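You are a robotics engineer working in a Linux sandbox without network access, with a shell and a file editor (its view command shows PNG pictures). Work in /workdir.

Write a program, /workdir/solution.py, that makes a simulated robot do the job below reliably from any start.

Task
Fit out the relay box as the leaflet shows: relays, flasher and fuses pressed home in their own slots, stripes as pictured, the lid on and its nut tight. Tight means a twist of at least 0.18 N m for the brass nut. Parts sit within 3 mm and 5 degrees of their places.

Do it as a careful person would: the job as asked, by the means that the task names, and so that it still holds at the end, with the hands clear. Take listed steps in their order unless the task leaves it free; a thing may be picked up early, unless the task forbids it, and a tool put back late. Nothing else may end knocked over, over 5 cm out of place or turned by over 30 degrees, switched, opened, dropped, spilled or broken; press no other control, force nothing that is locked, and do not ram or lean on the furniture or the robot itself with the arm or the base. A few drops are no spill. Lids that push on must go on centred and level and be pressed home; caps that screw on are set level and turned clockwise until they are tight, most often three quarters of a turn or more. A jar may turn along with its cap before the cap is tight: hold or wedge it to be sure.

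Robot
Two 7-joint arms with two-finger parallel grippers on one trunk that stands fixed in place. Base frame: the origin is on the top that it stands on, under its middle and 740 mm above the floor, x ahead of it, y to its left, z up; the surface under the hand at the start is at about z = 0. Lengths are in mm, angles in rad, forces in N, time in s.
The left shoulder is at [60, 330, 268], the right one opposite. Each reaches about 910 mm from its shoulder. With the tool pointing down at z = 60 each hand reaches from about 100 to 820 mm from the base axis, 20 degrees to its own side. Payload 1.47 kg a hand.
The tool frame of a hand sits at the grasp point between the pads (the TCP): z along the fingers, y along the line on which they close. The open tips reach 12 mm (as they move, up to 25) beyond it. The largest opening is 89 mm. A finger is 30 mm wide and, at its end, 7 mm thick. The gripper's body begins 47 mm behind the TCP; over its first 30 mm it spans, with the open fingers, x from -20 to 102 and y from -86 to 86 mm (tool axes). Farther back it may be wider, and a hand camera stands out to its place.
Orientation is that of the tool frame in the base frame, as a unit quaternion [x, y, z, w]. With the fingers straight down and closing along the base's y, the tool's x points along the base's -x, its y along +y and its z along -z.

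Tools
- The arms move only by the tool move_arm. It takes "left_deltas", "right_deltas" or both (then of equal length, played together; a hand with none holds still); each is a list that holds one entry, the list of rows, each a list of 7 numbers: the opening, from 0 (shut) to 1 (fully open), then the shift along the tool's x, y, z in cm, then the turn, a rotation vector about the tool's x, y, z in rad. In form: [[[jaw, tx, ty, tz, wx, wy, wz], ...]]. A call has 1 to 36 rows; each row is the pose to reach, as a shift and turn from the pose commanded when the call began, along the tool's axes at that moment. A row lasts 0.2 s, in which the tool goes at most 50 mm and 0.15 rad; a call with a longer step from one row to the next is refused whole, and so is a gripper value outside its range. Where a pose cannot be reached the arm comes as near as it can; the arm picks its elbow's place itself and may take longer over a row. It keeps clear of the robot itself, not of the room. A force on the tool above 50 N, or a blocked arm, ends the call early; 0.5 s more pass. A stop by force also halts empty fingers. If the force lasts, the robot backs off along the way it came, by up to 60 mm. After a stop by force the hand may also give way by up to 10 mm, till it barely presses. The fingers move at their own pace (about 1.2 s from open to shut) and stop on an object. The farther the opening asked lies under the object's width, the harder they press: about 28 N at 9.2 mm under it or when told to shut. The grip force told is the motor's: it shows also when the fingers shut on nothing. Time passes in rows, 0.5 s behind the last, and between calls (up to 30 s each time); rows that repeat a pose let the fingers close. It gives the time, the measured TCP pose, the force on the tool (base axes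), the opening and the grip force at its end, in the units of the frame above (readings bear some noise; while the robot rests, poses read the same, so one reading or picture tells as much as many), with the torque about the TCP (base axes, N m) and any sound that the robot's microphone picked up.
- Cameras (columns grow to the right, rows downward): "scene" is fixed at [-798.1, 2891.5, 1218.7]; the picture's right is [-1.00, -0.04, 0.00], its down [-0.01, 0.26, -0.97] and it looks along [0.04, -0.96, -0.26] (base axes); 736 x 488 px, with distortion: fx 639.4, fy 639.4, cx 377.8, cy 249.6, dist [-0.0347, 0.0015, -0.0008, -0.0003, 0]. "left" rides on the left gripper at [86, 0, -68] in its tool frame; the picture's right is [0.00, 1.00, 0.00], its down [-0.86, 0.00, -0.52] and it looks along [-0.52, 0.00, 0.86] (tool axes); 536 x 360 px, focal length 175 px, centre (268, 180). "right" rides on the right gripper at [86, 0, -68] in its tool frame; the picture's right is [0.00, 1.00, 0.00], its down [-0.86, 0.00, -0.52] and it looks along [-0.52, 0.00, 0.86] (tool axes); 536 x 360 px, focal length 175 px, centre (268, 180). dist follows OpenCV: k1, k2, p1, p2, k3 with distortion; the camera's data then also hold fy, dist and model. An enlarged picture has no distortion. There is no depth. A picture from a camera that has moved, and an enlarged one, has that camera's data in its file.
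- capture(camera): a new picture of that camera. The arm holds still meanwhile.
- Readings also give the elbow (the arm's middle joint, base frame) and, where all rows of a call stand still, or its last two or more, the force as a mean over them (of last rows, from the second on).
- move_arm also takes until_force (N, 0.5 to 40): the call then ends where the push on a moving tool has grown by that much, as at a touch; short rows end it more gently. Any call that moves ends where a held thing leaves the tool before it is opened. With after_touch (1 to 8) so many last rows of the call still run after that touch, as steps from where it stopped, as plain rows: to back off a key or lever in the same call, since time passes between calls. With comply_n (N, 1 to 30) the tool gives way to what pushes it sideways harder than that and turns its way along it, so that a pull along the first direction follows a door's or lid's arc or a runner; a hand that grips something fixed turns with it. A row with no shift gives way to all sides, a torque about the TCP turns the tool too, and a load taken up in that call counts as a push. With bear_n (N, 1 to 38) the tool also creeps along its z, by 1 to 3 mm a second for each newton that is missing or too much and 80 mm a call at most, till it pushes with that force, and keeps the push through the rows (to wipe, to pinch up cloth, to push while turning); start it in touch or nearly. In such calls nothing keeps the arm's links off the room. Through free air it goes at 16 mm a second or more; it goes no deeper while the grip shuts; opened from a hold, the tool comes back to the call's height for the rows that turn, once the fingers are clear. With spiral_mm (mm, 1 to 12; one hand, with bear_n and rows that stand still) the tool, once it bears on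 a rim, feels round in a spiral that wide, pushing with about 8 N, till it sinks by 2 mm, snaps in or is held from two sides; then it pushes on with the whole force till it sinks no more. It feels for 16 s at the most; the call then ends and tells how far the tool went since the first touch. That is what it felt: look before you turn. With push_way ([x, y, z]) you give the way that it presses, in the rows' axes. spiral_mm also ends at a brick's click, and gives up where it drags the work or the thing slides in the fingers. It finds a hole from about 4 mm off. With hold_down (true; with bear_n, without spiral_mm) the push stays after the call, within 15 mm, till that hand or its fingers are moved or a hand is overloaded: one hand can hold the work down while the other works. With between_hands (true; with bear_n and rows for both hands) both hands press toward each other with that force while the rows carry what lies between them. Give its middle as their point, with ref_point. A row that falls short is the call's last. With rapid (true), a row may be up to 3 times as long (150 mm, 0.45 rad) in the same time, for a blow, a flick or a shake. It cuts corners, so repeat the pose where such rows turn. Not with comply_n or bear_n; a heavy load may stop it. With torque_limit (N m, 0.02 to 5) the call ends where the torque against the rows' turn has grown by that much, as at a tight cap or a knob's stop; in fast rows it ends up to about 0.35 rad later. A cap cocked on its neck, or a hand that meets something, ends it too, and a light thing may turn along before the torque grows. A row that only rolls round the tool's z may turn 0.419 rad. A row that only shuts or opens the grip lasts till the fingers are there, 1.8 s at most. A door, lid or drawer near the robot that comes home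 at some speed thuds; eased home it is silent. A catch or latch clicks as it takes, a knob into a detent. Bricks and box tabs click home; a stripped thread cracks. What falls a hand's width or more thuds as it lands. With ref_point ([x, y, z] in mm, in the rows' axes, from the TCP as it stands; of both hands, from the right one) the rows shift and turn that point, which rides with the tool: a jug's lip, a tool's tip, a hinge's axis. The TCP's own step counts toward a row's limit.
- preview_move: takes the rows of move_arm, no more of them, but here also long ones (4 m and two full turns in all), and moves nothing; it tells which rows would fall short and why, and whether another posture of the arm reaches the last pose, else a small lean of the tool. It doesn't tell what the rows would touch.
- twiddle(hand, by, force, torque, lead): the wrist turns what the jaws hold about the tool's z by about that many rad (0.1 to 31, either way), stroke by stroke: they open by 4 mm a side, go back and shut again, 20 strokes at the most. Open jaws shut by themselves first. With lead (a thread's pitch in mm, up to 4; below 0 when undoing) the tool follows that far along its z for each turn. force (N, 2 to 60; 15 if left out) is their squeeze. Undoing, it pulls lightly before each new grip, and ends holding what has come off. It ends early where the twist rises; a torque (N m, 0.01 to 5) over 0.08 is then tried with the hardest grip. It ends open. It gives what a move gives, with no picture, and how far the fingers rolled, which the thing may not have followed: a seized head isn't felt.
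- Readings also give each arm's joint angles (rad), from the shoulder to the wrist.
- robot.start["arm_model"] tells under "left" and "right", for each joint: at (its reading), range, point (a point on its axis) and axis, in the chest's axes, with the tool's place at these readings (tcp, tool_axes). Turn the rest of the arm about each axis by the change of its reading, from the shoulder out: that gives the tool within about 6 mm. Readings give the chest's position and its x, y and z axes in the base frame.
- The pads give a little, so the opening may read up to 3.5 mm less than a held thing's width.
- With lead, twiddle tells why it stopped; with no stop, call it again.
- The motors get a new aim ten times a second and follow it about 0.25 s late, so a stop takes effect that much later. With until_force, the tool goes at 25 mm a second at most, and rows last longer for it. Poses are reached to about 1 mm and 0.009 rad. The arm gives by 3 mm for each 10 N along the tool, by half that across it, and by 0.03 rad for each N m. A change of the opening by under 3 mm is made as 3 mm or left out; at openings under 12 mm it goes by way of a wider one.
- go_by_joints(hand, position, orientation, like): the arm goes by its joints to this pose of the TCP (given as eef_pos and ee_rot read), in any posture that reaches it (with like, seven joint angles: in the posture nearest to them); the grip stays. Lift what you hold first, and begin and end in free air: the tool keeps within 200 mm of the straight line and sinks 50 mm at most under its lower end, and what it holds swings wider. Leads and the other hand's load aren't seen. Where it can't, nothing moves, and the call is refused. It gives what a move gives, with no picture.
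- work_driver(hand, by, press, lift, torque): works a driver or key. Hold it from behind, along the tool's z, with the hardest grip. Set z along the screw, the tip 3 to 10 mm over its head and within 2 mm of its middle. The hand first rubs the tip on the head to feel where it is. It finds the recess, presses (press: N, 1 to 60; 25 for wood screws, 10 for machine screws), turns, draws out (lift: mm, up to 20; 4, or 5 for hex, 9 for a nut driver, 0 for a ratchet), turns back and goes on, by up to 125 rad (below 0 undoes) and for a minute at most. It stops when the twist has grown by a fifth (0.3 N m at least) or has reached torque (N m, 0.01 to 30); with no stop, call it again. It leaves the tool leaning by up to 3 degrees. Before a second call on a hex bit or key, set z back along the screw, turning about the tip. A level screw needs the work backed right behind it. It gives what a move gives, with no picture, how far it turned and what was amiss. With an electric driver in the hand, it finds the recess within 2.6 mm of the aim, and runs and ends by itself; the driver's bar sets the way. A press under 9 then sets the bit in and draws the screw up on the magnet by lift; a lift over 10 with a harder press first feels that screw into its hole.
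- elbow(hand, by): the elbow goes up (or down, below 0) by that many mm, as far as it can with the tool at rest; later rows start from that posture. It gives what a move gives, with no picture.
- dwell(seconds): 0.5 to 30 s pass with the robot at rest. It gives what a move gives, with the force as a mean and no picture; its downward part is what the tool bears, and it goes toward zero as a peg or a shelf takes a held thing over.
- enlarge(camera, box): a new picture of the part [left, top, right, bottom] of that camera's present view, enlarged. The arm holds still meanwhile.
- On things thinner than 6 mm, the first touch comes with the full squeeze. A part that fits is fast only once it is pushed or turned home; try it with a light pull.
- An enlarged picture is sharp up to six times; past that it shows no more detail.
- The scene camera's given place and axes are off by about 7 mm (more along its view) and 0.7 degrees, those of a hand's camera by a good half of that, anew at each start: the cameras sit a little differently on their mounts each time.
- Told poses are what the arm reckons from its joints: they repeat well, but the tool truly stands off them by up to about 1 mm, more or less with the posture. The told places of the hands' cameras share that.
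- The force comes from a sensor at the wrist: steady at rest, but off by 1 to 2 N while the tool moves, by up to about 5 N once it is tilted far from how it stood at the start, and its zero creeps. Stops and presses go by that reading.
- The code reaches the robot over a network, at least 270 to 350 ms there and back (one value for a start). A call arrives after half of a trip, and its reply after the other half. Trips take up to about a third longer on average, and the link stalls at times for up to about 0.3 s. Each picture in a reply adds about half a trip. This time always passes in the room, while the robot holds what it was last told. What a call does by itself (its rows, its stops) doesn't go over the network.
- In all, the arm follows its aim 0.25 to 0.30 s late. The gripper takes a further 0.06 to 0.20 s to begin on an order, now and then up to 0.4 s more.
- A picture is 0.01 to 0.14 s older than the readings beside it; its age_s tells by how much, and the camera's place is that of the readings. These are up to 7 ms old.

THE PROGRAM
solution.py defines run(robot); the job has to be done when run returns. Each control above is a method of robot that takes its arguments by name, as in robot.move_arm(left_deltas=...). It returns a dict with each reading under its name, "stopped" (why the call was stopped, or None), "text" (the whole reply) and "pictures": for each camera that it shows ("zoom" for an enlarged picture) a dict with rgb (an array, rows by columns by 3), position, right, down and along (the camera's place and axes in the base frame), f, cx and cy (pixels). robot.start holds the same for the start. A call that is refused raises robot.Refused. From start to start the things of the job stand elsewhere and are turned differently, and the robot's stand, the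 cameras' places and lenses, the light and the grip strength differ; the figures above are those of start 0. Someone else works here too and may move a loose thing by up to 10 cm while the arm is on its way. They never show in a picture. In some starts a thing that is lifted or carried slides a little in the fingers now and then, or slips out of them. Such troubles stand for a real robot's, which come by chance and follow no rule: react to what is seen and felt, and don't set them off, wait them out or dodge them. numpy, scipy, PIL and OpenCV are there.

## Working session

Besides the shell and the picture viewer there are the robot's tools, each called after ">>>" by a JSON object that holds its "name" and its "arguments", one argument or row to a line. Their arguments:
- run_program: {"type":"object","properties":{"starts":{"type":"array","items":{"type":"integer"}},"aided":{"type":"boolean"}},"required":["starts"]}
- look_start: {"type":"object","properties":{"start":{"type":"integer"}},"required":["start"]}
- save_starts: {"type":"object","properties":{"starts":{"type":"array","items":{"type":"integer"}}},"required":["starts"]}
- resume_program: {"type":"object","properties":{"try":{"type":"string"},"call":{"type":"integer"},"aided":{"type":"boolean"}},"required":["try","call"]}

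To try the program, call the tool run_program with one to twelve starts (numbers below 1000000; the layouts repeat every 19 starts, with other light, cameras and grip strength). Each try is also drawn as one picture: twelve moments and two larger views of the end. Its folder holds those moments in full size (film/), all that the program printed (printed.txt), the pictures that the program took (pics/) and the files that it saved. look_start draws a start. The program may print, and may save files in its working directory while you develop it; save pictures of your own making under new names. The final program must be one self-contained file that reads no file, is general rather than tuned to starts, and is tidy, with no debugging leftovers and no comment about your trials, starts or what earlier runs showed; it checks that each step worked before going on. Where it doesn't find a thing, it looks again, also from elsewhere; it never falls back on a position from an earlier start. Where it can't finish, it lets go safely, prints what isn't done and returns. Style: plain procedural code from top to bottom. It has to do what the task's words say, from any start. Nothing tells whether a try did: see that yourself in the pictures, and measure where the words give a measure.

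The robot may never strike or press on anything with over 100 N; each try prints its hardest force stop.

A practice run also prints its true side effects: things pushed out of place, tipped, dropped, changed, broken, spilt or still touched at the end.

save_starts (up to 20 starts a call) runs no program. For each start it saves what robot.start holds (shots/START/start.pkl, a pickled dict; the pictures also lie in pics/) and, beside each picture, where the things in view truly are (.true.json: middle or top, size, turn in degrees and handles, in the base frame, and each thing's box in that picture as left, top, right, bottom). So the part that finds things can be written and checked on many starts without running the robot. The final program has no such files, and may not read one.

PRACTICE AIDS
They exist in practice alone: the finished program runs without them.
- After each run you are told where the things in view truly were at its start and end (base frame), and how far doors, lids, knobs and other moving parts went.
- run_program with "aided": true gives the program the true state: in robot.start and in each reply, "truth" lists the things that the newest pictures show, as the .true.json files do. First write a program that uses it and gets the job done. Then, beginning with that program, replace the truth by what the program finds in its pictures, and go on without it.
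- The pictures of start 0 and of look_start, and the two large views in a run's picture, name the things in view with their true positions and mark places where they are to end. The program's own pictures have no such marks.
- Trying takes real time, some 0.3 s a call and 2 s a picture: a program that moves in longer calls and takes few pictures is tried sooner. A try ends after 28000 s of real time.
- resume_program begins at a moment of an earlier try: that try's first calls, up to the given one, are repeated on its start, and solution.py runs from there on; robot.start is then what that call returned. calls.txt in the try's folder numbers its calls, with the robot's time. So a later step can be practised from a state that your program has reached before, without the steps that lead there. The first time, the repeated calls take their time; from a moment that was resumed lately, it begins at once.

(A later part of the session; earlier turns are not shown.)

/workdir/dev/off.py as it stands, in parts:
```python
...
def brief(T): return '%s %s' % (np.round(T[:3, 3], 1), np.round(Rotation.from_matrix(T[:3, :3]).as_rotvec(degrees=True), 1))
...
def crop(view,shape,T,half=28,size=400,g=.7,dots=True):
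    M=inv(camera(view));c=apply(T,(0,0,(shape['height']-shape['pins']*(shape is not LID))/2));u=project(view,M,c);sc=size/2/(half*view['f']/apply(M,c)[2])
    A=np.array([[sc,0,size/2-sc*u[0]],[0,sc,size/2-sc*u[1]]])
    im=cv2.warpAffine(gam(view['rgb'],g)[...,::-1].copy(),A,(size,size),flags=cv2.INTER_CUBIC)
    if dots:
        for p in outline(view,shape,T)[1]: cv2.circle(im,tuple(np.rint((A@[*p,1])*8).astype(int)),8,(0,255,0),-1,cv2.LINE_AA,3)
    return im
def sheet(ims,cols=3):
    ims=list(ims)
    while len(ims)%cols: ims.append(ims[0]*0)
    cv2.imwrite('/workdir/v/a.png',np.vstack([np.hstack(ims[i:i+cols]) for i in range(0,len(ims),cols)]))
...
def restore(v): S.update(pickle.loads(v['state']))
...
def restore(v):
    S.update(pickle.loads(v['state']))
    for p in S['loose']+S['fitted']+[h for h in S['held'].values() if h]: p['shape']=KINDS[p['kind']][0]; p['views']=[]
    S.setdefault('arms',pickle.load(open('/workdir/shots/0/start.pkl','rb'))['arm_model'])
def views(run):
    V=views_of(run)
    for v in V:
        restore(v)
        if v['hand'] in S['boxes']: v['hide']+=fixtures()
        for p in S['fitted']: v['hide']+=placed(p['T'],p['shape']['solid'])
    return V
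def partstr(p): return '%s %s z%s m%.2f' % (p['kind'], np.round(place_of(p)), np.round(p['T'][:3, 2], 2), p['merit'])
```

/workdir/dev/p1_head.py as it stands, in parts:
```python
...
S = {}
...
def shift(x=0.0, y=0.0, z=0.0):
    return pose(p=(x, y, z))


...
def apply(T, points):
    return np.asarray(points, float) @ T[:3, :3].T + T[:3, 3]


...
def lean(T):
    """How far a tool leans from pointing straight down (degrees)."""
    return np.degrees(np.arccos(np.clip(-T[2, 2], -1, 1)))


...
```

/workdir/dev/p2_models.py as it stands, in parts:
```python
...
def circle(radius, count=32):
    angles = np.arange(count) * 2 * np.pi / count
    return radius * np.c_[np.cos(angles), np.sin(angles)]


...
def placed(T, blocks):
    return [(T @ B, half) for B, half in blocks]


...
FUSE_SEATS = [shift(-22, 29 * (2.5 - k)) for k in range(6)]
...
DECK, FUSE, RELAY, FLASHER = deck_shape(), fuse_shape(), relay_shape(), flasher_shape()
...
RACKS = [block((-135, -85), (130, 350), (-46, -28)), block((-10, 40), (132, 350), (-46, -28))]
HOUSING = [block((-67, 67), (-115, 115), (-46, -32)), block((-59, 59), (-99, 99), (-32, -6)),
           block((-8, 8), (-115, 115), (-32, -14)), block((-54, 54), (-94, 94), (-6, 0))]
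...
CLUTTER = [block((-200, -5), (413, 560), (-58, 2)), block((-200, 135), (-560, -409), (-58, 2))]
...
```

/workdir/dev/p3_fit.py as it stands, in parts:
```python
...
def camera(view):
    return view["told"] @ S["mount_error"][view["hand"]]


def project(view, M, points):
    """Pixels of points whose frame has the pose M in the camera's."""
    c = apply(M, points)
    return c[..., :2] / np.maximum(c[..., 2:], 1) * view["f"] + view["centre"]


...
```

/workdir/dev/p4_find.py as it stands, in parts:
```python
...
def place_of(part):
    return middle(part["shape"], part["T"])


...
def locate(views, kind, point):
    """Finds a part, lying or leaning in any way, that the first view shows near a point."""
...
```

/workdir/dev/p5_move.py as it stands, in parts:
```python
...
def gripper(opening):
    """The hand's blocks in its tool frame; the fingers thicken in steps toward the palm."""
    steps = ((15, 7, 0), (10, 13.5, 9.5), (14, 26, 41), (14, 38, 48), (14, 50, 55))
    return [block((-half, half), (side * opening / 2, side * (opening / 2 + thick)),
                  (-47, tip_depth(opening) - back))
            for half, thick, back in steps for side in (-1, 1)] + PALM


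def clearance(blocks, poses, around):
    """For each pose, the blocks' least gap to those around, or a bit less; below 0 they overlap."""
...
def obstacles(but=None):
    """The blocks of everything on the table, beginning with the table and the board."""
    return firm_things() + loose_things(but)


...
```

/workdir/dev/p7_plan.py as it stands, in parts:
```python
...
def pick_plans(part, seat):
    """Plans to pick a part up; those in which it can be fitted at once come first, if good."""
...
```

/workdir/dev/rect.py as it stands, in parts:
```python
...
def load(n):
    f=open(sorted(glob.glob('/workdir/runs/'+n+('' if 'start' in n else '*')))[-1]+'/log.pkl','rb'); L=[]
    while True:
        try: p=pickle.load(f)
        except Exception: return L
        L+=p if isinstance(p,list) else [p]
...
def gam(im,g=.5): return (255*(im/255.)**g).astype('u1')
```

```bash
cd /workdir && grep -nE '#86[3-9]\]|#87[0-9]\]|#88[0-2]\]' runs/026_start41/notes.txt | sed -e 's/  */ /g; s/stops so far.*//' | cut -c1-270; echo; n=$(grep -n 'stops so far' runs/026_start41/notes.txt | head -1 | cut -d: -f1); sed -n "$((n-7)),$((n+8))p" runs/026_start41/notes.txt | sed -e 's/  */ /g' | cut -c1-330; grep -n 'slipped' -B12 runs/026_start41/notes.txt | sed -e 's/  */ /g; s/stops so far.*//' | cut -c1-220 | head -16
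```

```text
1077:[1462 #863] mv2 r [237.2 -55.8 137.7] l90 c-90 F [0.3, -0.1, 0.9] w 29.9 g 0.1 q 1.4 0.3 -1.1 3.0 1.8 1.8 -3.1 
1078:[1462 #864] preview r 29 [ 320. -520. 340.] l0 c150 right hand would fall short: row 2, 3, 4, 5, 6, 7, 8, 9, 10, 11, 12, 13, 14, 15, 16, 17, 18, 19, 20, 21, 22, 23, 24, 25, 26, 27, 28, 29 (row 2: the arm would meet the robot's body; short by 26.0 mm and 0.0 rad; an
1079:[1462 #865] preview r 30 [ 320. -520. 340.] l0 c150 right hand would fall short: row 1, 2, 3, 4, 5, 6, 7, 8, 9, 10, 11, 12, 13, 14, 15, 16, 17, 18, 19, 20, 21, 22, 23, 24, 25, 26, 27, 28, 29, 30 (row 1: the arm would meet the robot's body; short by 8.0 mm and 0.0 r
1080:[1462 #866] preview r 30 [ 320. -520. 340.] l0 c150 right hand would fall short: row 1, 2, 3, 4, 5, 6, 7, 8, 9, 10, 11, 12, 13, 14, 15, 16, 17, 18, 19, 20, 21, 22, 23, 24, 25, 26, 27, 28, 29, 30 (row 1: the arm would meet the robot's body; short by 8.0 mm and 0.0 r
1081:[1462 #867] preview r 31 [ 320. -520. 340.] l0 c150 right hand would fall short: row 1, 2, 3, 4, 5, 6, 7, 8, 9, 10, 11, 12, 13, 14, 15, 16, 17, 18, 19, 20, 21, 22, 23, 24, 25, 26, 27, 28, 29, 30, 31 (row 1: the arm would meet the robot's body; short by 13.0 mm and 
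1082:[1462 #868] preview r 32 [ 320. -520. 340.] l0 c150 right hand would fall short: row 2, 3 (row 2: the arm would meet the robot's body; short by 26.0 mm and 0.0 rad; another posture of the arm reaches the last pose)
1083:[1462 #869] preview r 24 [ 320. -520. 340.] l0 c150 right hand would fall short: row 1, 2, 3, 4, 5, 6, 7, 8, 9, 10, 11, 12 (row 1: the arm would meet the robot's body; short by 26.0 mm and 0.0 rad; another posture of the arm reaches the last pose)
1084:[1462 #870] preview r 25 [ 320. -520. 340.] l0 c150 right hand would fall short: row 1, 2, 3, 4, 5, 6, 7, 8, 9, 10, 11, 12, 13 (row 1: the arm would meet the robot's body; short by 8.0 mm and 0.0 rad; another posture of the arm reaches the last pose)
1085:[1462 #871] preview r 25 [ 320. -520. 340.] l0 c150 right hand would fall short: row 1, 2, 3, 4, 5, 6, 7, 8, 9, 10, 11, 12, 13 (row 1: the arm would meet the robot's body; short by 8.0 mm and 0.0 rad; another posture of the arm reaches the last pose)
1086:[1462 #872] preview r 25 [ 320. -520. 340.] l0 c150 right hand would fall short: row 1, 2, 3, 4, 5, 6, 7, 8, 9, 10, 11, 12, 13 (row 1: the arm would meet the robot's body; short by 51.0 mm and 0.0 rad; another posture of the arm reaches the last pose)
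1087:[1462 #873] preview r 24 [ 320. -520. 340.] l0 c150 right hand would fall short: row 1, 2, 18, 19, 20, 21, 22, 23, 24 (row 1: the arm would meet the robot's body; short by 26.0 mm and 0.0 rad; another posture of the arm reaches the last pose)
1088:[1467 #874] mv3 r [237.5 -56.2 162.3] l90 c-180 F [0.1, -0.2, 0.7] w 29.9 g 0.1 q 1.4 -0.2 -1.3 3.0 1.7 1.4 -3.0 right hand out of reach, approached as far as the arm can: row 1 (row 1: the arm would meet the robot's body; short by 16.0 mm and 0.0 rad) 
1089:[1467 #874] *TROUBLE in park the right hand did not get where it was sent
1090:[1468 #875] mv2 r [236.9 -59.2 162.2] l90 c-180 F [0.1, 0.7, 0.7] w 29.9 g 0.0 q 1.4 -0.2 -1.3 3.0 1.7 1.4 -3.0 right hand out of reach, approached as far as the arm can: row 1 (row 1: the arm would meet the robot's body; short by 22.0 mm and 0.0 rad) 
1091:[1470 #876] mv4 l [237.7 83.6 167.2] l89 c-180 F [0.9, 0.6, 0.2] w 26.8 g 28.1 q -0.0 -0.1 0.0 3.1 1.6 1.6 -0.8 left hand out of reach, approached as far as the arm can: row 3 (row 3: the arm would meet the robot's body; short by 8.0 mm and 0.0 rad) 
1092:[1470 #877] preview l 25 [ 386.8 -189.2 44.8] l0 c-180 left hand would fall short: row 1, 2, 3, 4, 5, 6, 7, 8, 9 (row 1: the arm would meet the robot's body; short by 36.0 mm and 0.0 rad; another posture of the arm reaches the last pose)
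1093:[1470 #878] preview l 25 [ 386.8 -189.2 44.8] l0 c-180 left hand would fall short: row 1, 2, 3 (row 1: the arm would meet the robot's body; short by 36.0 mm and 0.0 rad; another posture of the arm reaches the last pose)
1094:[1470 #879] preview l 27 [ 386.8 -189.2 44.8] l0 c-180 left hand would fall short: row 1, 2, 3, 4, 5, 6, 7, 8, 9, 10, 11, 12 (row 1: the arm would meet the robot's body; short by 41.0 mm and 0.0 rad; another posture of the arm reaches the last pose)
1095:[1470 #880] preview l 33 [ 386.8 -189.2 44.8] l0 c-180 left hand would fall short: row 1, 2, 3, 4, 5, 6, 7 (row 1: the arm would meet the robot's body; short by 41.0 mm and 0.0 rad; another posture of the arm reaches the last pose)
1096:[1470 #881] preview l 32 [ 386.8 -159.7 44.8] l0 c120 left hand would fall short: row 1, 2, 3, 4, 5, 6, 7, 8, 9 (row 1: the arm would meet the robot's body; short by 36.0 mm and 0.0 rad; another posture of the arm reaches the last pose)
1097:[1470 #882] preview l 32 [ 386.8 -159.7 44.8] l0 c120 left hand would fall short: row 1, 2, 3, 4 (row 1: the arm would meet the robot's body; short by 36.0 mm and 0.0 rad; another posture of the arm reaches the last pose)

[1036 #610] pic 121 l close_views
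[1036 #610] locate yellow fuse [253. 163. 16.] z[ 0.93 0.36 -0. ] m0.95 0.7s
[1036 #610] locate nut [302. 113. 70.] z[ 1. -0.03 0. ] m0.45 1.3s
[1036 #610] *examine yellow fuse [252. 162. 16.] -> yellow fuse [253. 163. 16.] z[ 0.93 0.36 -0. ] m0.95 2.4s
[1043 #612] mv7 l [250.5 154.6 116.7] l0 c111 F [1.1, 0.0, -0.3] w 38.7 g 0.1 q 0.4 -0.6 0.4 2.9 0.3 0.9 -0.7 
[1045 #613] mv1 l [250.4 154.4 92.7] l0 c111 F [1.0, 0.3, 0.2] w 38.7 g 0.1 q 0.4 -0.6 0.5 2.9 0.4 0.7 -0.7 {'until_force': 8}
[1045 #614] pic 122 l pick_up
[1050 #615] mv20 l [249.7 154.8 48.4] l0 c111 F [-0.8, 1.0, 1.7] w 38.7 g 0.0 q 0.3 -0.4 0.5 3.0 0.4 0.5 -0.7 {'until_force': 6} stops so far: 1, the hardest at 50 N stopped in row 16 (left hand): the force on the tool passed its limit at 50 N (the readings are from after the stop); the commanded pose is now the measured one
[1051 #616] mv1 l [249.8 154.8 48.5] l0 c111 F [-1.1, 1.3, 1.6] w 38.7 g 0.1 q 0.3 -0.4 0.5 3.0 0.4 0.5 -0.7 stops so far: 1, the hardest at 50 N
[1052 #617] mv1 l [249.8 154.8 48.5] l0 c111 F [-1.2, 1.5, 1.5] w 38.7 g 0.1 q 0.3 -0.4 0.5 3.0 0.4 0.5 -0.7 stops so far: 1, the hardest at 50 N
[1052 #617] *TROUBLE in pick_up the fingers missed the yellow fuse
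[1053 #618] mv2 l [249.4 154.4 99.2] l0 c111 F [0.5, 0.6, 0.2] w 38.7 g 0.1 q 0.4 -0.6 0.5 2.9 0.3 0.8 -0.7 stops so far: 1, the hardest at 50 N
[1058 #620] mv14 l [320.2 520.9 340. ] l0 c-150 F [0.7, 0.2, -0.2] w 14.7 g 0.0 q -0.5 -0.5 -0.1 2.2 -0.0 1.5 -0.1 stops so far: 1, the hardest at 50 N
[1060 #622] mv9 l [188.1 200.7 168.6] l0 c150 F [0.7, 0.2, 0.2] w 59.2 g 0.1 q 0.2 -1.3 0.5 3.0 0.5 1.4 -0.2 stops so far: 1, the hardest at 50 N
[1060 #623] pic 123 l close_views
[1063 #624] mv2 l [260.9 158.1 169.8] l0 c150 F [0.3, 0.2, 0.0] w 59.2 g 0.0 q 0.0 -0.8 0.6 2.8 0.5 1.1 -0.3 stops so far: 1, the hardest at 50 N
1024-[1357 #815] locate nut [169. -32. 10.] z[-0.66 -0.02 0.75] m0.78 1.6s
1025-[1357 #815] locate green fuse [89. -6. 4.] z[ 1. -0. -0.] m0.07 1.0s
1026-[1357 #815] *examine nut [167. -31. 10.] -> nut [169. -32. 10.] z[-0.66 -0.02 0.75] m0.78 2.9s
1027-[1374 #817] mv13 r [161. -43.8 113.6] l10 c-9 F [0.2, 0.6, 0.6] w 35.2 g 0.0 q 1.1 -0.5 0.1 2.9 0.3 0.6 -2.0 
1028-[1375 #818] mv1 r [158.8 -44.5 87.5] l11 c-9 F [0.3, 0.6, 0.8] w 35.2 g 0.0 q 1.1 -0.4 0.1 2.9 0.3 0.5 -2.0 {'until_force': 8} 
1029-[1375 #819] pic 156 r pick_up
1030-[1381 #820] mv20 r [156.5 -34. 33.5] l11 c-9 F [0.3, 0.5, 0.6] w 35.2 g 0.1 q 1.3 -0.1 0.0 2.9 0.5 0.2 -2.2 {'until_force': 6} 
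1031-[1382 #821] mv1 r [156.5 -33.9 33.7] l11 c-9 F [0.3, 0.6, 1.2] w 26.8 g 27.6 q 1.3 -0.1 0.0 2.9 0.5 0.2 -2.2 
1032-[1384 #822] mv3 r [156.3 -34.3 54.2] l11 c-9 F [0.6, 0.2, 0.5] w 26.8 g 28.7 q 1.2 -0.2 0.1 2.9 0.4 0.3 -2.1 
1033-[1385 #823] mv1 r [158.3 -39.9 83.6] l11 c-9 F [0.4, 0.6, 0.1] w 26.8 g 28.3 q 1.2 -0.4 0.1 2.9 0.3 0.5 -2.0 
1034-[1385 #823] *picked nut r lay cost 3.5 w27 gap4.5 [156.3 -34.2 34.1] l11 c-9
1035-[1389 #825] mv15 r [202.9 -95.4 140.5] l39 c-53 F [0.2, 0.4, 0.6] w 0.0 g 21.4 q 0.9 -0.7 -0.4 3.0 0.6 0.8 -2.0 heard: thud 
1036:[1389 #825] *TROUBLE in set_down the nut slipped out of the fingers
```

```bash
cd /workdir && n=$(grep -n 'STEP fitting the blue' runs/026_start51/notes.txt | head -1 | cut -d: -f1); sed -n "$n,$((n+50))p" runs/026_start51/notes.txt | sed -e 's/  */ /g' | grep -vE 'locate' | cut -c1-250 | head -40; cat dev/t23.py
```

```text
[797 #476] *STEP fitting the blue fuse
[802 #478] mv15 r [ 320.9 -519. 342. ] l0 c150 F [0.1, 0.0, 0.1] w 14.7 g 0.1 q -0.4 -0.5 -0.1 2.2 -0.1 1.5 -0.0 
[805 #480] mv8 l [197.5 368. 158.9] l0 c150 F [-0.5, 0.9, -0.3] w 60.5 g 0.1 q 0.1 -1.5 -0.4 3.1 -0.4 1.5 -0.4 
[805 #481] pic 99 l close_views
[806 #482] mv2 l [270.8 325.3 158.9] l0 c150 F [-0.4, 0.9, -0.1] w 60.5 g 0.1 q 0.3 -1.0 -0.3 2.9 -0.3 1.2 -0.3 
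[806 #483] pic 100 l close_views
[806 #483] *examine blue fuse [262. 331. 7.] -> blue fuse [263. 331. 11.] z[-0.42 0.8 -0.43] m0.74 14.3s
[827 #485] mv21 l [292.3 300.4 140.4] l35 c-76 F [-0.2, 1.1, -0.1] w 38.4 g 0.0 q -0.1 -0.3 0.5 2.6 -0.2 1.3 2.3 
[828 #486] mv1 l [292.2 300.4 140.4] l35 c-76 F [-0.1, 0.9, -0.2] w 38.4 g 0.2 q -0.1 -0.3 0.5 2.6 -0.2 1.3 2.3 
[831 #487] mv2 l [292.1 300.2 83. ] l36 c-76 F [0.0, 1.1, -0.4] w 38.4 g 0.0 q -0.1 -0.1 0.5 2.6 -0.3 1.2 2.4 {'until_force': 8}
[831 #488] pic 101 l pick_up
[837 #489] mv20 l [272.5 325.3 38. ] l36 c-76 F [-0.1, 0.7, -0.2] w 38.4 g 0.0 q -0.2 0.0 0.5 2.7 -0.4 1.0 2.5 {'until_force': 6}
[839 #490] mv1 l [272.5 325.2 37.9] l36 c-76 F [-0.1, 0.8, -0.2] w 0.0 g 19.7 q -0.2 0.0 0.5 2.7 -0.4 1.0 2.5 
[840 #491] mv1 l [272.4 325.2 37.9] l36 c-76 F [0.2, 1.0, -0.2] w 38.1 g 0.0 q -0.2 0.0 0.5 2.7 -0.4 1.0 2.5 
[840 #491] *TROUBLE in pick_up the fingers missed the blue fuse
[842 #492] mv2 l [290.9 302.5 78.3] l36 c-76 F [-0.1, 0.8, -0.5] w 38.1 g 0.1 q -0.1 -0.1 0.5 2.6 -0.3 1.2 2.4 
[846 #494] mv17 l [319.9 520.4 340.1] l0 c-150 F [-0.3, 0.7, -0.4] w 14.7 g 0.0 q -0.0 -0.6 -0.4 2.2 -0.2 1.5 0.2 
[849 #496] mv8 l [198.1 367.5 162.9] l0 c150 F [-0.1, 0.7, -0.3] w 60.0 g 0.1 q 0.1 -1.5 -0.3 3.1 -0.4 1.6 -0.4 
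[849 #497] pic 102 l close_views
[851 #498] mv2 l [272.4 325.8 163.7] l0 c150 F [-0.3, 0.8, -0.1] w 60.0 g 0.1 q 0.3 -1.0 -0.3 2.9 -0.3 1.2 -0.3 
[851 #499] pic 103 l close_views
[851 #499] *examine blue fuse [264. 331. 11.] -> blue fuse [251. 358. 4.] z[-0.59 0.81 -0. ] m0.75 13.7s
[867 #501] mv3 l [186.7 395.9 157.2] l1 c150 F [0.0, 0.8, -0.5] w 60.0 g 0.1 q 0.0 -1.5 -0.5 3.1 -0.4 1.6 -0.5 
[867 #502] pic 104 l close_views
[868 #503] mv2 l [260.4 353.3 156.7] l0 c150 F [-0.1, 0.8, -0.1] w 60.0 g 0.0 q 0.3 -1.1 -0.4 3.0 -0.4 1.2 -0.3 
[868 #504] pic 105 l close_views
exec(open('/workdir/dev/off.py').read())
def toolstr(T): return '%s l%.0f c%.0f' % (np.round(T[:3, 3], 1), lean(T), np.degrees(np.arctan2(-T[1, 0], -T[0, 0])))
V=views(sys.argv[1]); k=int(sys.argv[2]); kind=sys.argv[3]
restore(V[k+1]); S['missed']=[]
old=[p for p in S['loose'] if p['kind']==kind][-1]; forget(old)
part=locate([V[k],V[k+1]],kind,place_of(old)); S['loose'].append(part); print(partstr(part), part['T'])
ims=[crop(V[j],part['shape'],part['T'],half=45,size=500) for j in (k,k+1)]
sheet(ims,len(ims))
print([t for t in V[k]['truth'] if norm(t['centre']-place_of(part))<30])
print(corners(placed(part['T'],part['shape']['blocks']))[:,2].min())
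seat=dict(PLUGS+[('nut',NUT_SEAT),('lid',LID_SEAT)])[kind]
for p in list(pick_plans(part,seat))[:16]:
    T=part['T']@p['grip']; ob=obstacles(but=part); g=gripper(p['width']+2*p['gap'])
    C=np.array([[clearance([b],[shift(z=2.3)@T],[o])[0] for o in ob] for b in g])
    k=np.argsort(C.ravel())[:3]
    print('%.1f'%p['cost'],p['hand'][0],p['then'],p['width'],p['gap'],toolstr(T),[(*map(int,np.unravel_index(i,C.shape)),round(float(C.ravel()[i]),1)) for i in k])
N=list(nudges(part)); print(len(N))
ways = [(cost + effort(hand, first, push @ first) + 1.2 * rank, hand, first, push) for cost, first, push in N for rank, hand in enumerate(hands_for(place_of(part)))]
for c,h,first,push in sorted(ways,key=lambda w:w[0])[:6]:
    print('%.1f'%c,h,toolstr(first),first[:3,2],push[:3,3], 'room', clearance(gripper(0),[shift(z=2.3)@first],obstacles(but=part)[2:]))
```

```bash
cd /workdir && cat > dev/t35.py <<'EOF'
exec(open('/workdir/dev/off.py').read())
V=views('026_start51'); ims=[]
restore(V[101]); part=[p for p in S['loose'] if p['kind']=='blue fuse'][-1]
for j in (99,100,101):
    restore(V[j]); ims.append(crop(V[j],FUSE,part['T'],half=45,size=440)); print(j,[ (t['centre'],t['size']) for t in V[j]['truth'] if norm(t['centre']-place_of(part))<30])
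restore(V[106]); print([partstr(p) for p in S['loose']])
restore(V[105]); p2=locate([V[104],V[105]],'blue fuse',np.array([251,358,4.]))
for j in (102,104,105):
    ims.append(crop(V[j],FUSE,p2['T'],half=90,size=440))
sheet(ims,3)
print(partstr(p2)); 
for t in V[104]['truth']:
    if 'fuse' not in t['name']: print(t['name'],t['centre'],t['size'],t.get('turn'))
EOF
python3 dev/t35.py
```

```text
99 [([267.0, 326.0, 14.0], [9.0, 29.0, 34.0])]
100 [([267.0, 326.0, 14.0], [9.0, 29.0, 34.0])]
101 [([267.0, 326.0, 14.0], [9.0, 29.0, 34.0])]
['red fuse [313. 306.  16.] z[-0.01 -1.   -0.  ] m0.96', 'yellow fuse [254. -52.  16.] z[ 0.99  0.1  -0.  ] m0.83', 'nut [214. -98.  20.] z[ 0. -0.  1.] m0.83', 'lid [ 361. -321.   69.] z[-0.  0.  1.] m0.79']
blue fuse [252. 358.   4.] z[-0.59  0.81 -0.  ] m0.79
clear lid [361.0, -322.0, 43.0] [198.0, 118.0, 62.0] None
lamp relay [376.0, 19.0, 66.0] [28.0, 28.0, 37.0] None
lamp relay [376.0, -27.0, 66.0] [28.0, 28.0, 37.0] None
horn relay [376.0, -73.0, 66.0] [28.0, 28.0, 37.0] None
flasher can [376.0, -119.0, 69.0] [30.0, 30.0, 43.0] None
brass nut [215.0, -98.0, 20.0] [27.0, 27.0, 15.0] None
brake cylinder [202.0, 420.0, 23.0] [92.0, 38.0, 46.0] None
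ignition coil box [302.0, 425.0, 28.0] [110.0, 50.0, 55.0] None
red tape gun [315.0, -525.0, 29.0] [307.0, 125.0, 58.0] None
```

View /workdir/v/a.png

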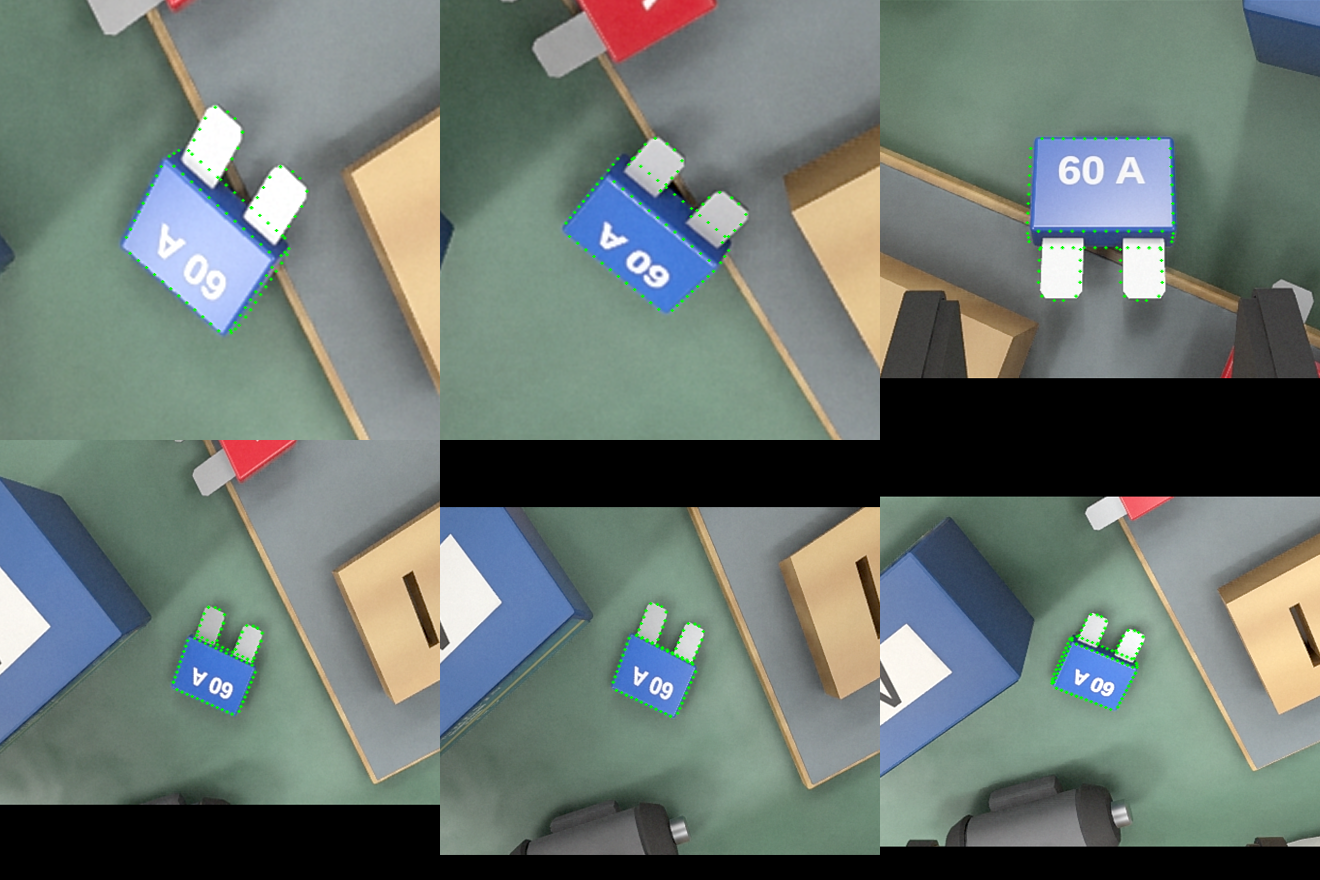

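```bash
cd /workdir
cat > dev/t35.py <<'EOF'
exec(open('/workdir/dev/off.py').read())
V=views('026_start41'); ims=[]
restore(V[122]); part=[p for p in S['loose'] if p['kind']=='yellow fuse'][-1]; print(partstr(part))
for j in range(115,126):
    print(j,V[j]['name'],[(t['centre']) for t in V[j]['truth'] if norm(t['centre']-place_of(part))<110 and 'fuse' in t['name'] and t['centre'][2]<50])
for j in (119,121,122,123):
    restore(V[j]); ims.append(crop(V[j],FUSE,part['T'],half=70,size=330))
sheet(ims,4)
EOF
python3 dev/t35.py; grep -n 'not where' -B9 runs/026_start41/notes.txt | sed -e 's/  */ /g' | cut -c1-200; cat dev/stress.py
```

```text
yellow fuse [253. 163.  16.] z[ 0.93  0.36 -0.  ] m0.95
115 measure_grip [[248.0, 160.0, 17.0], [237.0, 236.0, 35.0]]
116 measure_grip [[248.0, 160.0, 17.0], [237.0, 236.0, 35.0]]
117 measure_grip [[248.0, 160.0, 17.0], [237.0, 236.0, 35.0]]
118 measure_grip [[248.0, 160.0, 17.0], [237.0, 236.0, 35.0]]
119 measure_grip [[248.0, 160.0, 17.0], [237.0, 236.0, 35.0]]
120 close_views [[248.0, 160.0, 17.0], [237.0, 236.0, 35.0]]
121 close_views [[248.0, 160.0, 17.0], [237.0, 236.0, 35.0]]
122 pick_up [[248.0, 160.0, 17.0], [237.0, 236.0, 35.0]]
123 close_views [[248.0, 160.0, 17.0], [237.0, 236.0, 35.0]]
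124 close_views [[248.0, 160.0, 17.0], [237.0, 236.0, 35.0]]
125 pick_up [[248.0, 160.0, 17.0], [237.0, 236.0, 35.0]]
578-[774 #446] mv11 l [159.5 151.6 169.5] l0 c120 F [0.9, -0.1, -0.4] w 60.1 g 0.0 q 0.6 -1.1 0.4 2.9 0.4 1.3 -0.4 
579-[774 #447] pic 89 l close_views
580-[776 #448] mv2 l [203.1 77. 170. ] l0 c120 F [0.6, 0.3, -0.6] w 60.1 g 0.1 q 0.4 -0.7 0.6 2.7 0.4 1.1 -0.3 
581-[776 #449] pic 90 l close_views
582-[776 #449] locate yellow fuse [197. 87. 16.] z[-0.86 0.52 -0. ] m0.86 0.8s
583-[776 #449] *examine yellow fuse [198. 86. 17.] -> yellow fuse [197. 87. 16.] z[-0.86 0.52 -0. ] m0.86 1.3s
584-[781 #451] mv6 l [212.8 77.5 116.6] l0 c149 F [0.5, 0.1, -0.2] w 38.1 g 0.0 q 0.3 -0.6 0.7 2.8 0.5 0.9 0.1 
585-[783 #452] mv1 l [213. 77.4 93.3] l0 c149 F [0.0, -0.3, 0.0] w 38.1 g 0.1 q 0.3 -0.5 0.8 2.8 0.5 0.7 0.1 {'until_force': 8}
586-[783 #453] pic 91 l pick_up
587:[783 #453] *TROUBLE in pick_up the yellow fuse is not where it was
exec(open('/workdir/dev/off.py').read())
import multiprocessing as mp
def toolstr(T): return '%s l%.0f c%.0f' % (np.round(T[:3, 3]), lean(T), np.degrees(np.arctan2(-T[1, 0], -T[0, 0])))
V=views('022_start24'); restore(V[87]); base=dict(S); del V
ZONES=[((56,120),(225,368)),((-76,-25),(222,372)),((-100,25),(365,376)),((-112,-95),(-90,112))]
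def pts(shape): return np.concatenate([apply(B,grid(*[np.linspace(-1,1,9)]*3)*h) for B,h in shape['blocks']])
def settle(shape,xy,R0,c):
    P=pts(shape)-c; best=None
    for a,b in grid(span(36,3),span(36,3)):
        R=(turn('x',a)@turn('y',b)@R0)[:3,:3]; Q=P@R.T
        q=Q[:,:2]+xy-S['box'][:2,3]
        fl=12*((q[:,0]>-170)&(q[:,0]<100)&(abs(q[:,1])<370))
        z=(fl-Q[:,2]).max()+0.002*np.hypot(a,b)
        if best is None or z<best[0]: best=(z,R)
    return pose(best[1],(*xy,best[0]))@shift(*-c)
def case(seed):
    rng=np.random.default_rng(seed); S.update(base); S['missed']=[]
    S['box']=shift(rng.choice([297,347]),rng.choice([-50,0,50]),58); S['boxes']={h:S['box'] for h in HANDS}
    S['leaflet']=S['box']@shift(rng.uniform(120,138),rng.uniform(-60,100),-58)
    S['fitted']=[dict(kind=k,shape=KINDS[k][0],T=S['box']@s) for k,s in PLUGS[:4]]
    S['loose']=[]
    while len(S['loose'])<6:
        Z=ZONES[rng.choice(4,p=[.33,.42,.08,.17])]; xy=S['box'][:2,3]+[rng.uniform(*Z[0]),rng.uniform(*Z[1])]
        R0=turn('z',rng.uniform(0,360))@LYING
        T=shift(*xy,16.45)@R0@shift(z=-4.45)
        if clearance(FUSE['blocks'],[T],obstacles()[2:])[0]<1 or any(norm(apply(p['T'],(0,0,4.45))[:2]-xy)<38 for p in S['loose']): continue
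        if not S['loose']: T=settle(FUSE,xy,R0,np.array([0,0,7.]))
        S['loose'].append(dict(kind='red fuse',shape=FUSE,T=T,merit=1,views=[]))
    part=S['loose'][0]; t=time.time()
    ch=easiest(part,FUSE_SEATS[0]); P=list(pick_plans(ch,FUSE_SEATS[0])); p=P[0] if P else None
    cost=p['cost'] if p else 99
    N=len(list(nudges(ch))) if cost>7 else -1
    msg='%d box%s rel%s z%s %s'%(seed,S['box'][:2,3],np.round(place_of(ch)-S['box'][:3,3]*(1,1,0)),np.round(ch['T'][:3,2],2),'nb' if ch is not part else '')
    if p:
        T=ch['T']@p['grip']; ob=obstacles(but=ch); g=gripper(p['width']+2*p['gap'])
        C=np.array([[clearance([b],[shift(z=2.3)@T],[o])[0] for o in ob] for b in g]); C[:,:2]=99
        k=np.argsort(C.ravel())[:1]
        msg+=' %.1f %s %s w%.0f g%.1f %s %s'%(cost,p['hand'][0],p['then'],p['width'],p['gap'],toolstr(T),[(*map(int,np.unravel_index(i,C.shape)),round(float(C.ravel()[i]),1)) for i in k])
    return cost,N,msg+' nudges %d'%N
if __name__=='__main__':
    with mp.Pool(2) as pool: R=pool.map(case,range(int(sys.argv[1]),int(sys.argv[2])))
    c=np.array([r[0] for r in R]); print(np.histogram(c,[0,3,4,5,6,7,8,10,12,16,1000]))
    for r in sorted(R,key=lambda r:-r[0]):
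        if r[0]>7.5: print(r[2])
```

View /workdir/v/a.png

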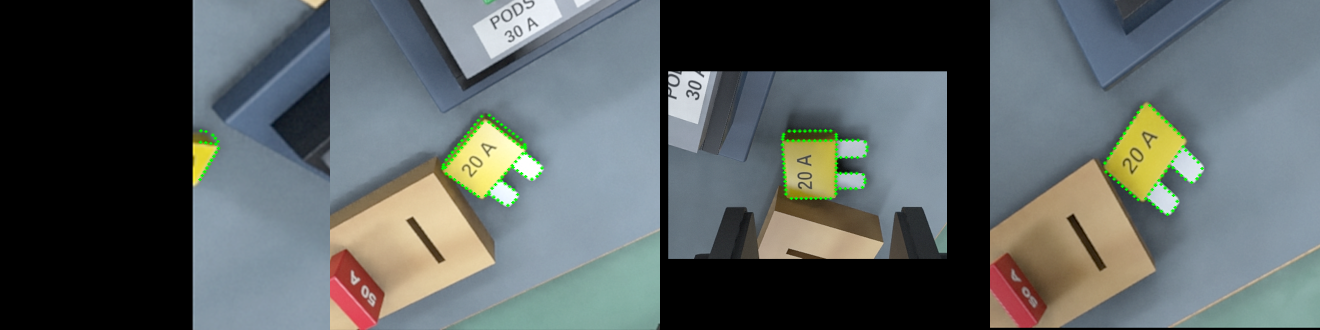

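```bash
cd /workdir && grep -n '\*picked yellow' runs/026_start41/notes.txt | sed -e 's/  */ /g'; cat > dev/t35.py <<'EOF'
exec(open('/workdir/dev/off.py').read())
def toolstr(T): return '%s l%.0f c%.0f' % (np.round(T[:3, 3], 1), lean(T), np.degrees(np.arctan2(-T[1, 0], -T[0, 0])))
V=views('026_start41'); restore(V[122]); part=[p for p in S['loose'] if p['kind']=='yellow fuse'][-1]
S['missed']=[]
for p in list(pick_plans(part,FUSE_SEATS[4]))[:6]:
    T=part['T']@p['grip']; ob=obstacles(but=part); g=gripper(p['width']+2*p['gap'])
    C=np.array([[clearance([b],[shift(z=2.3)@T],[o])[0] for o in ob] for b in g]); C[:,:2]=99
    k=np.argsort(C.ravel())[:3]
    print('%.1f'%p['cost'],p['hand'][0],p['then'],p['width'],p['gap'],toolstr(T),[(*map(int,np.unravel_index(i,C.shape)),round(float(C.ravel()[i]),1)) for i in k])
print(brief(S['box']),brief(S['boxes']['left']),brief(S['boxes']['right']))
ims=[]
for j in (121,122,123):
    v=V[j]; im=cv2.resize(gam(v['rgb'],.7)[...,::-1],None,fx=2,fy=2).copy(); M=inv(camera(v))
    for (B,h),col in [(b,(0,0,255)) for b in placed(S['box'],RACKS+HOUSING[:1])]:
        P=np.array([(-1,-1,1),(1,-1,1),(1,1,1),(-1,1,1),(-1,-1,1)])*h
        for a,b in zip(P,P[1:]):
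            for q in project(v,M,apply(B,np.linspace(a,b,int(norm(a-b)/2)))): 
                if abs(q).max()<3000: cv2.circle(im,tuple(((q+.5)*2-.5).round().astype(int)),1,col,-1)
    u=project(v,M,place_of(part))*2; x,y=int(np.clip(u[0]-220,0,im.shape[1]-440)),int(np.clip(u[1]-220,0,im.shape[0]-440)); ims.append(im[y:y+440,x:x+440])
sheet(ims,3)
EOF
python3 dev/t35.py
```

```text
568:[745 #433] *picked yellow fuse l lay cost 3.6 w34 gap4.5 [300.8 366. 37.6] l0 c-142
613:[820 #474] *picked yellow fuse l pass cost 2.3 w29 gap4.5 [232.4 30. 37.5] l0 c149
803:[1083 #633] *picked yellow fuse l pass cost 9.5 w24 gap1.5 [226.2 151.8 37.6] l0 c-159
9.6 l lay 34.3 2.5 [249.5 154.7  37.9] l0 c111 [(2, 4, -0.1), (0, 4, 0.3), (0, 2, 4.9)]
9.8 l pass 24.4 1.5 [226.  151.9  37.6] l0 c21 [(3, 2, 0.1), (1, 2, 4.3), (0, 5, 16.9)]
9.9 l pass 24.4 1.5 [226.  151.9  37.6] l0 c-159 [(2, 2, 0.1), (0, 2, 4.3), (1, 5, 16.9)]
10.2 l lay 34.3 2.5 [249.5 154.7  37.9] l0 c-69 [(3, 4, -0.1), (1, 4, 0.3), (1, 2, 4.9)]
10.9 r lay 34.3 2.5 [249.5 154.7  37.9] l0 c-69 [(3, 4, -0.1), (1, 4, 0.3), (1, 2, 4.9)]
11.0 r pass 24.4 1.5 [226.  151.9  37.6] l0 c-159 [(2, 2, 0.1), (0, 2, 4.3), (1, 5, 16.9)]
[346.8  50.7  58. ] [ 0.   0.  -0.1] [346.8  50.7  58. ] [ 0.   0.  -0.1] [348.3  49.6  58. ] [0. 0. 0.]
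```

View /workdir/v/a.png

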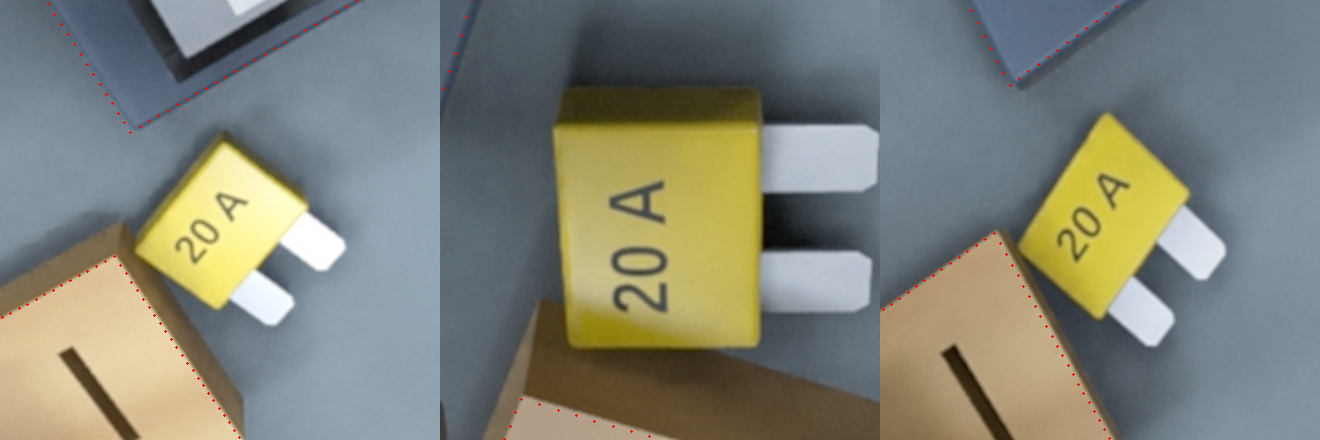

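```bash
cd /workdir && python3 - <<'EOF'
import json,glob,collections,numpy as np
D=collections.defaultdict(set)
for s in range(38):
    things={}
    for f in glob.glob('shots/%d/**/*.true.json'%s,recursive=True):
        j=json.load(open(f)); j=j if isinstance(j,list) else j.get('things',j)
        for t in j: things[t['name']]=t
    if 'relay box' not in things: continue
    b=np.array(things['relay box']['centre'])*(1,1,0)
    for n,t in things.items():
        r=np.array(t.get('centre',[9999]*3))-b
        if abs(r[0])<480 and abs(r[1])<700 and -20<r[2]<300 and not any(k in n for k in ('fuse','relay','nut','lid','flasher','leaflet')):
            D[n].add((tuple(np.round(r).astype(int).tolist()),tuple(t['size']),[v for k,v in t.items() if 'turn' in k or 'yaw' in k][0]))
for n,v in D.items(): print(n,v)
EOF
```

```text
wiring board {((-35, 0, 15), (740.0, 270.0, 30.0), -90.0)}
ignition coil box {((-45, 475, 28), (110.0, 50.0, 55.0), -84.0)}
brake cylinder {((-145, 470, 23), (92.0, 38.0, 46.0), -102.0)}
disc sander plug {((453, 142, 200), (36.0, 40.0, 43.0), 180.0)}
```

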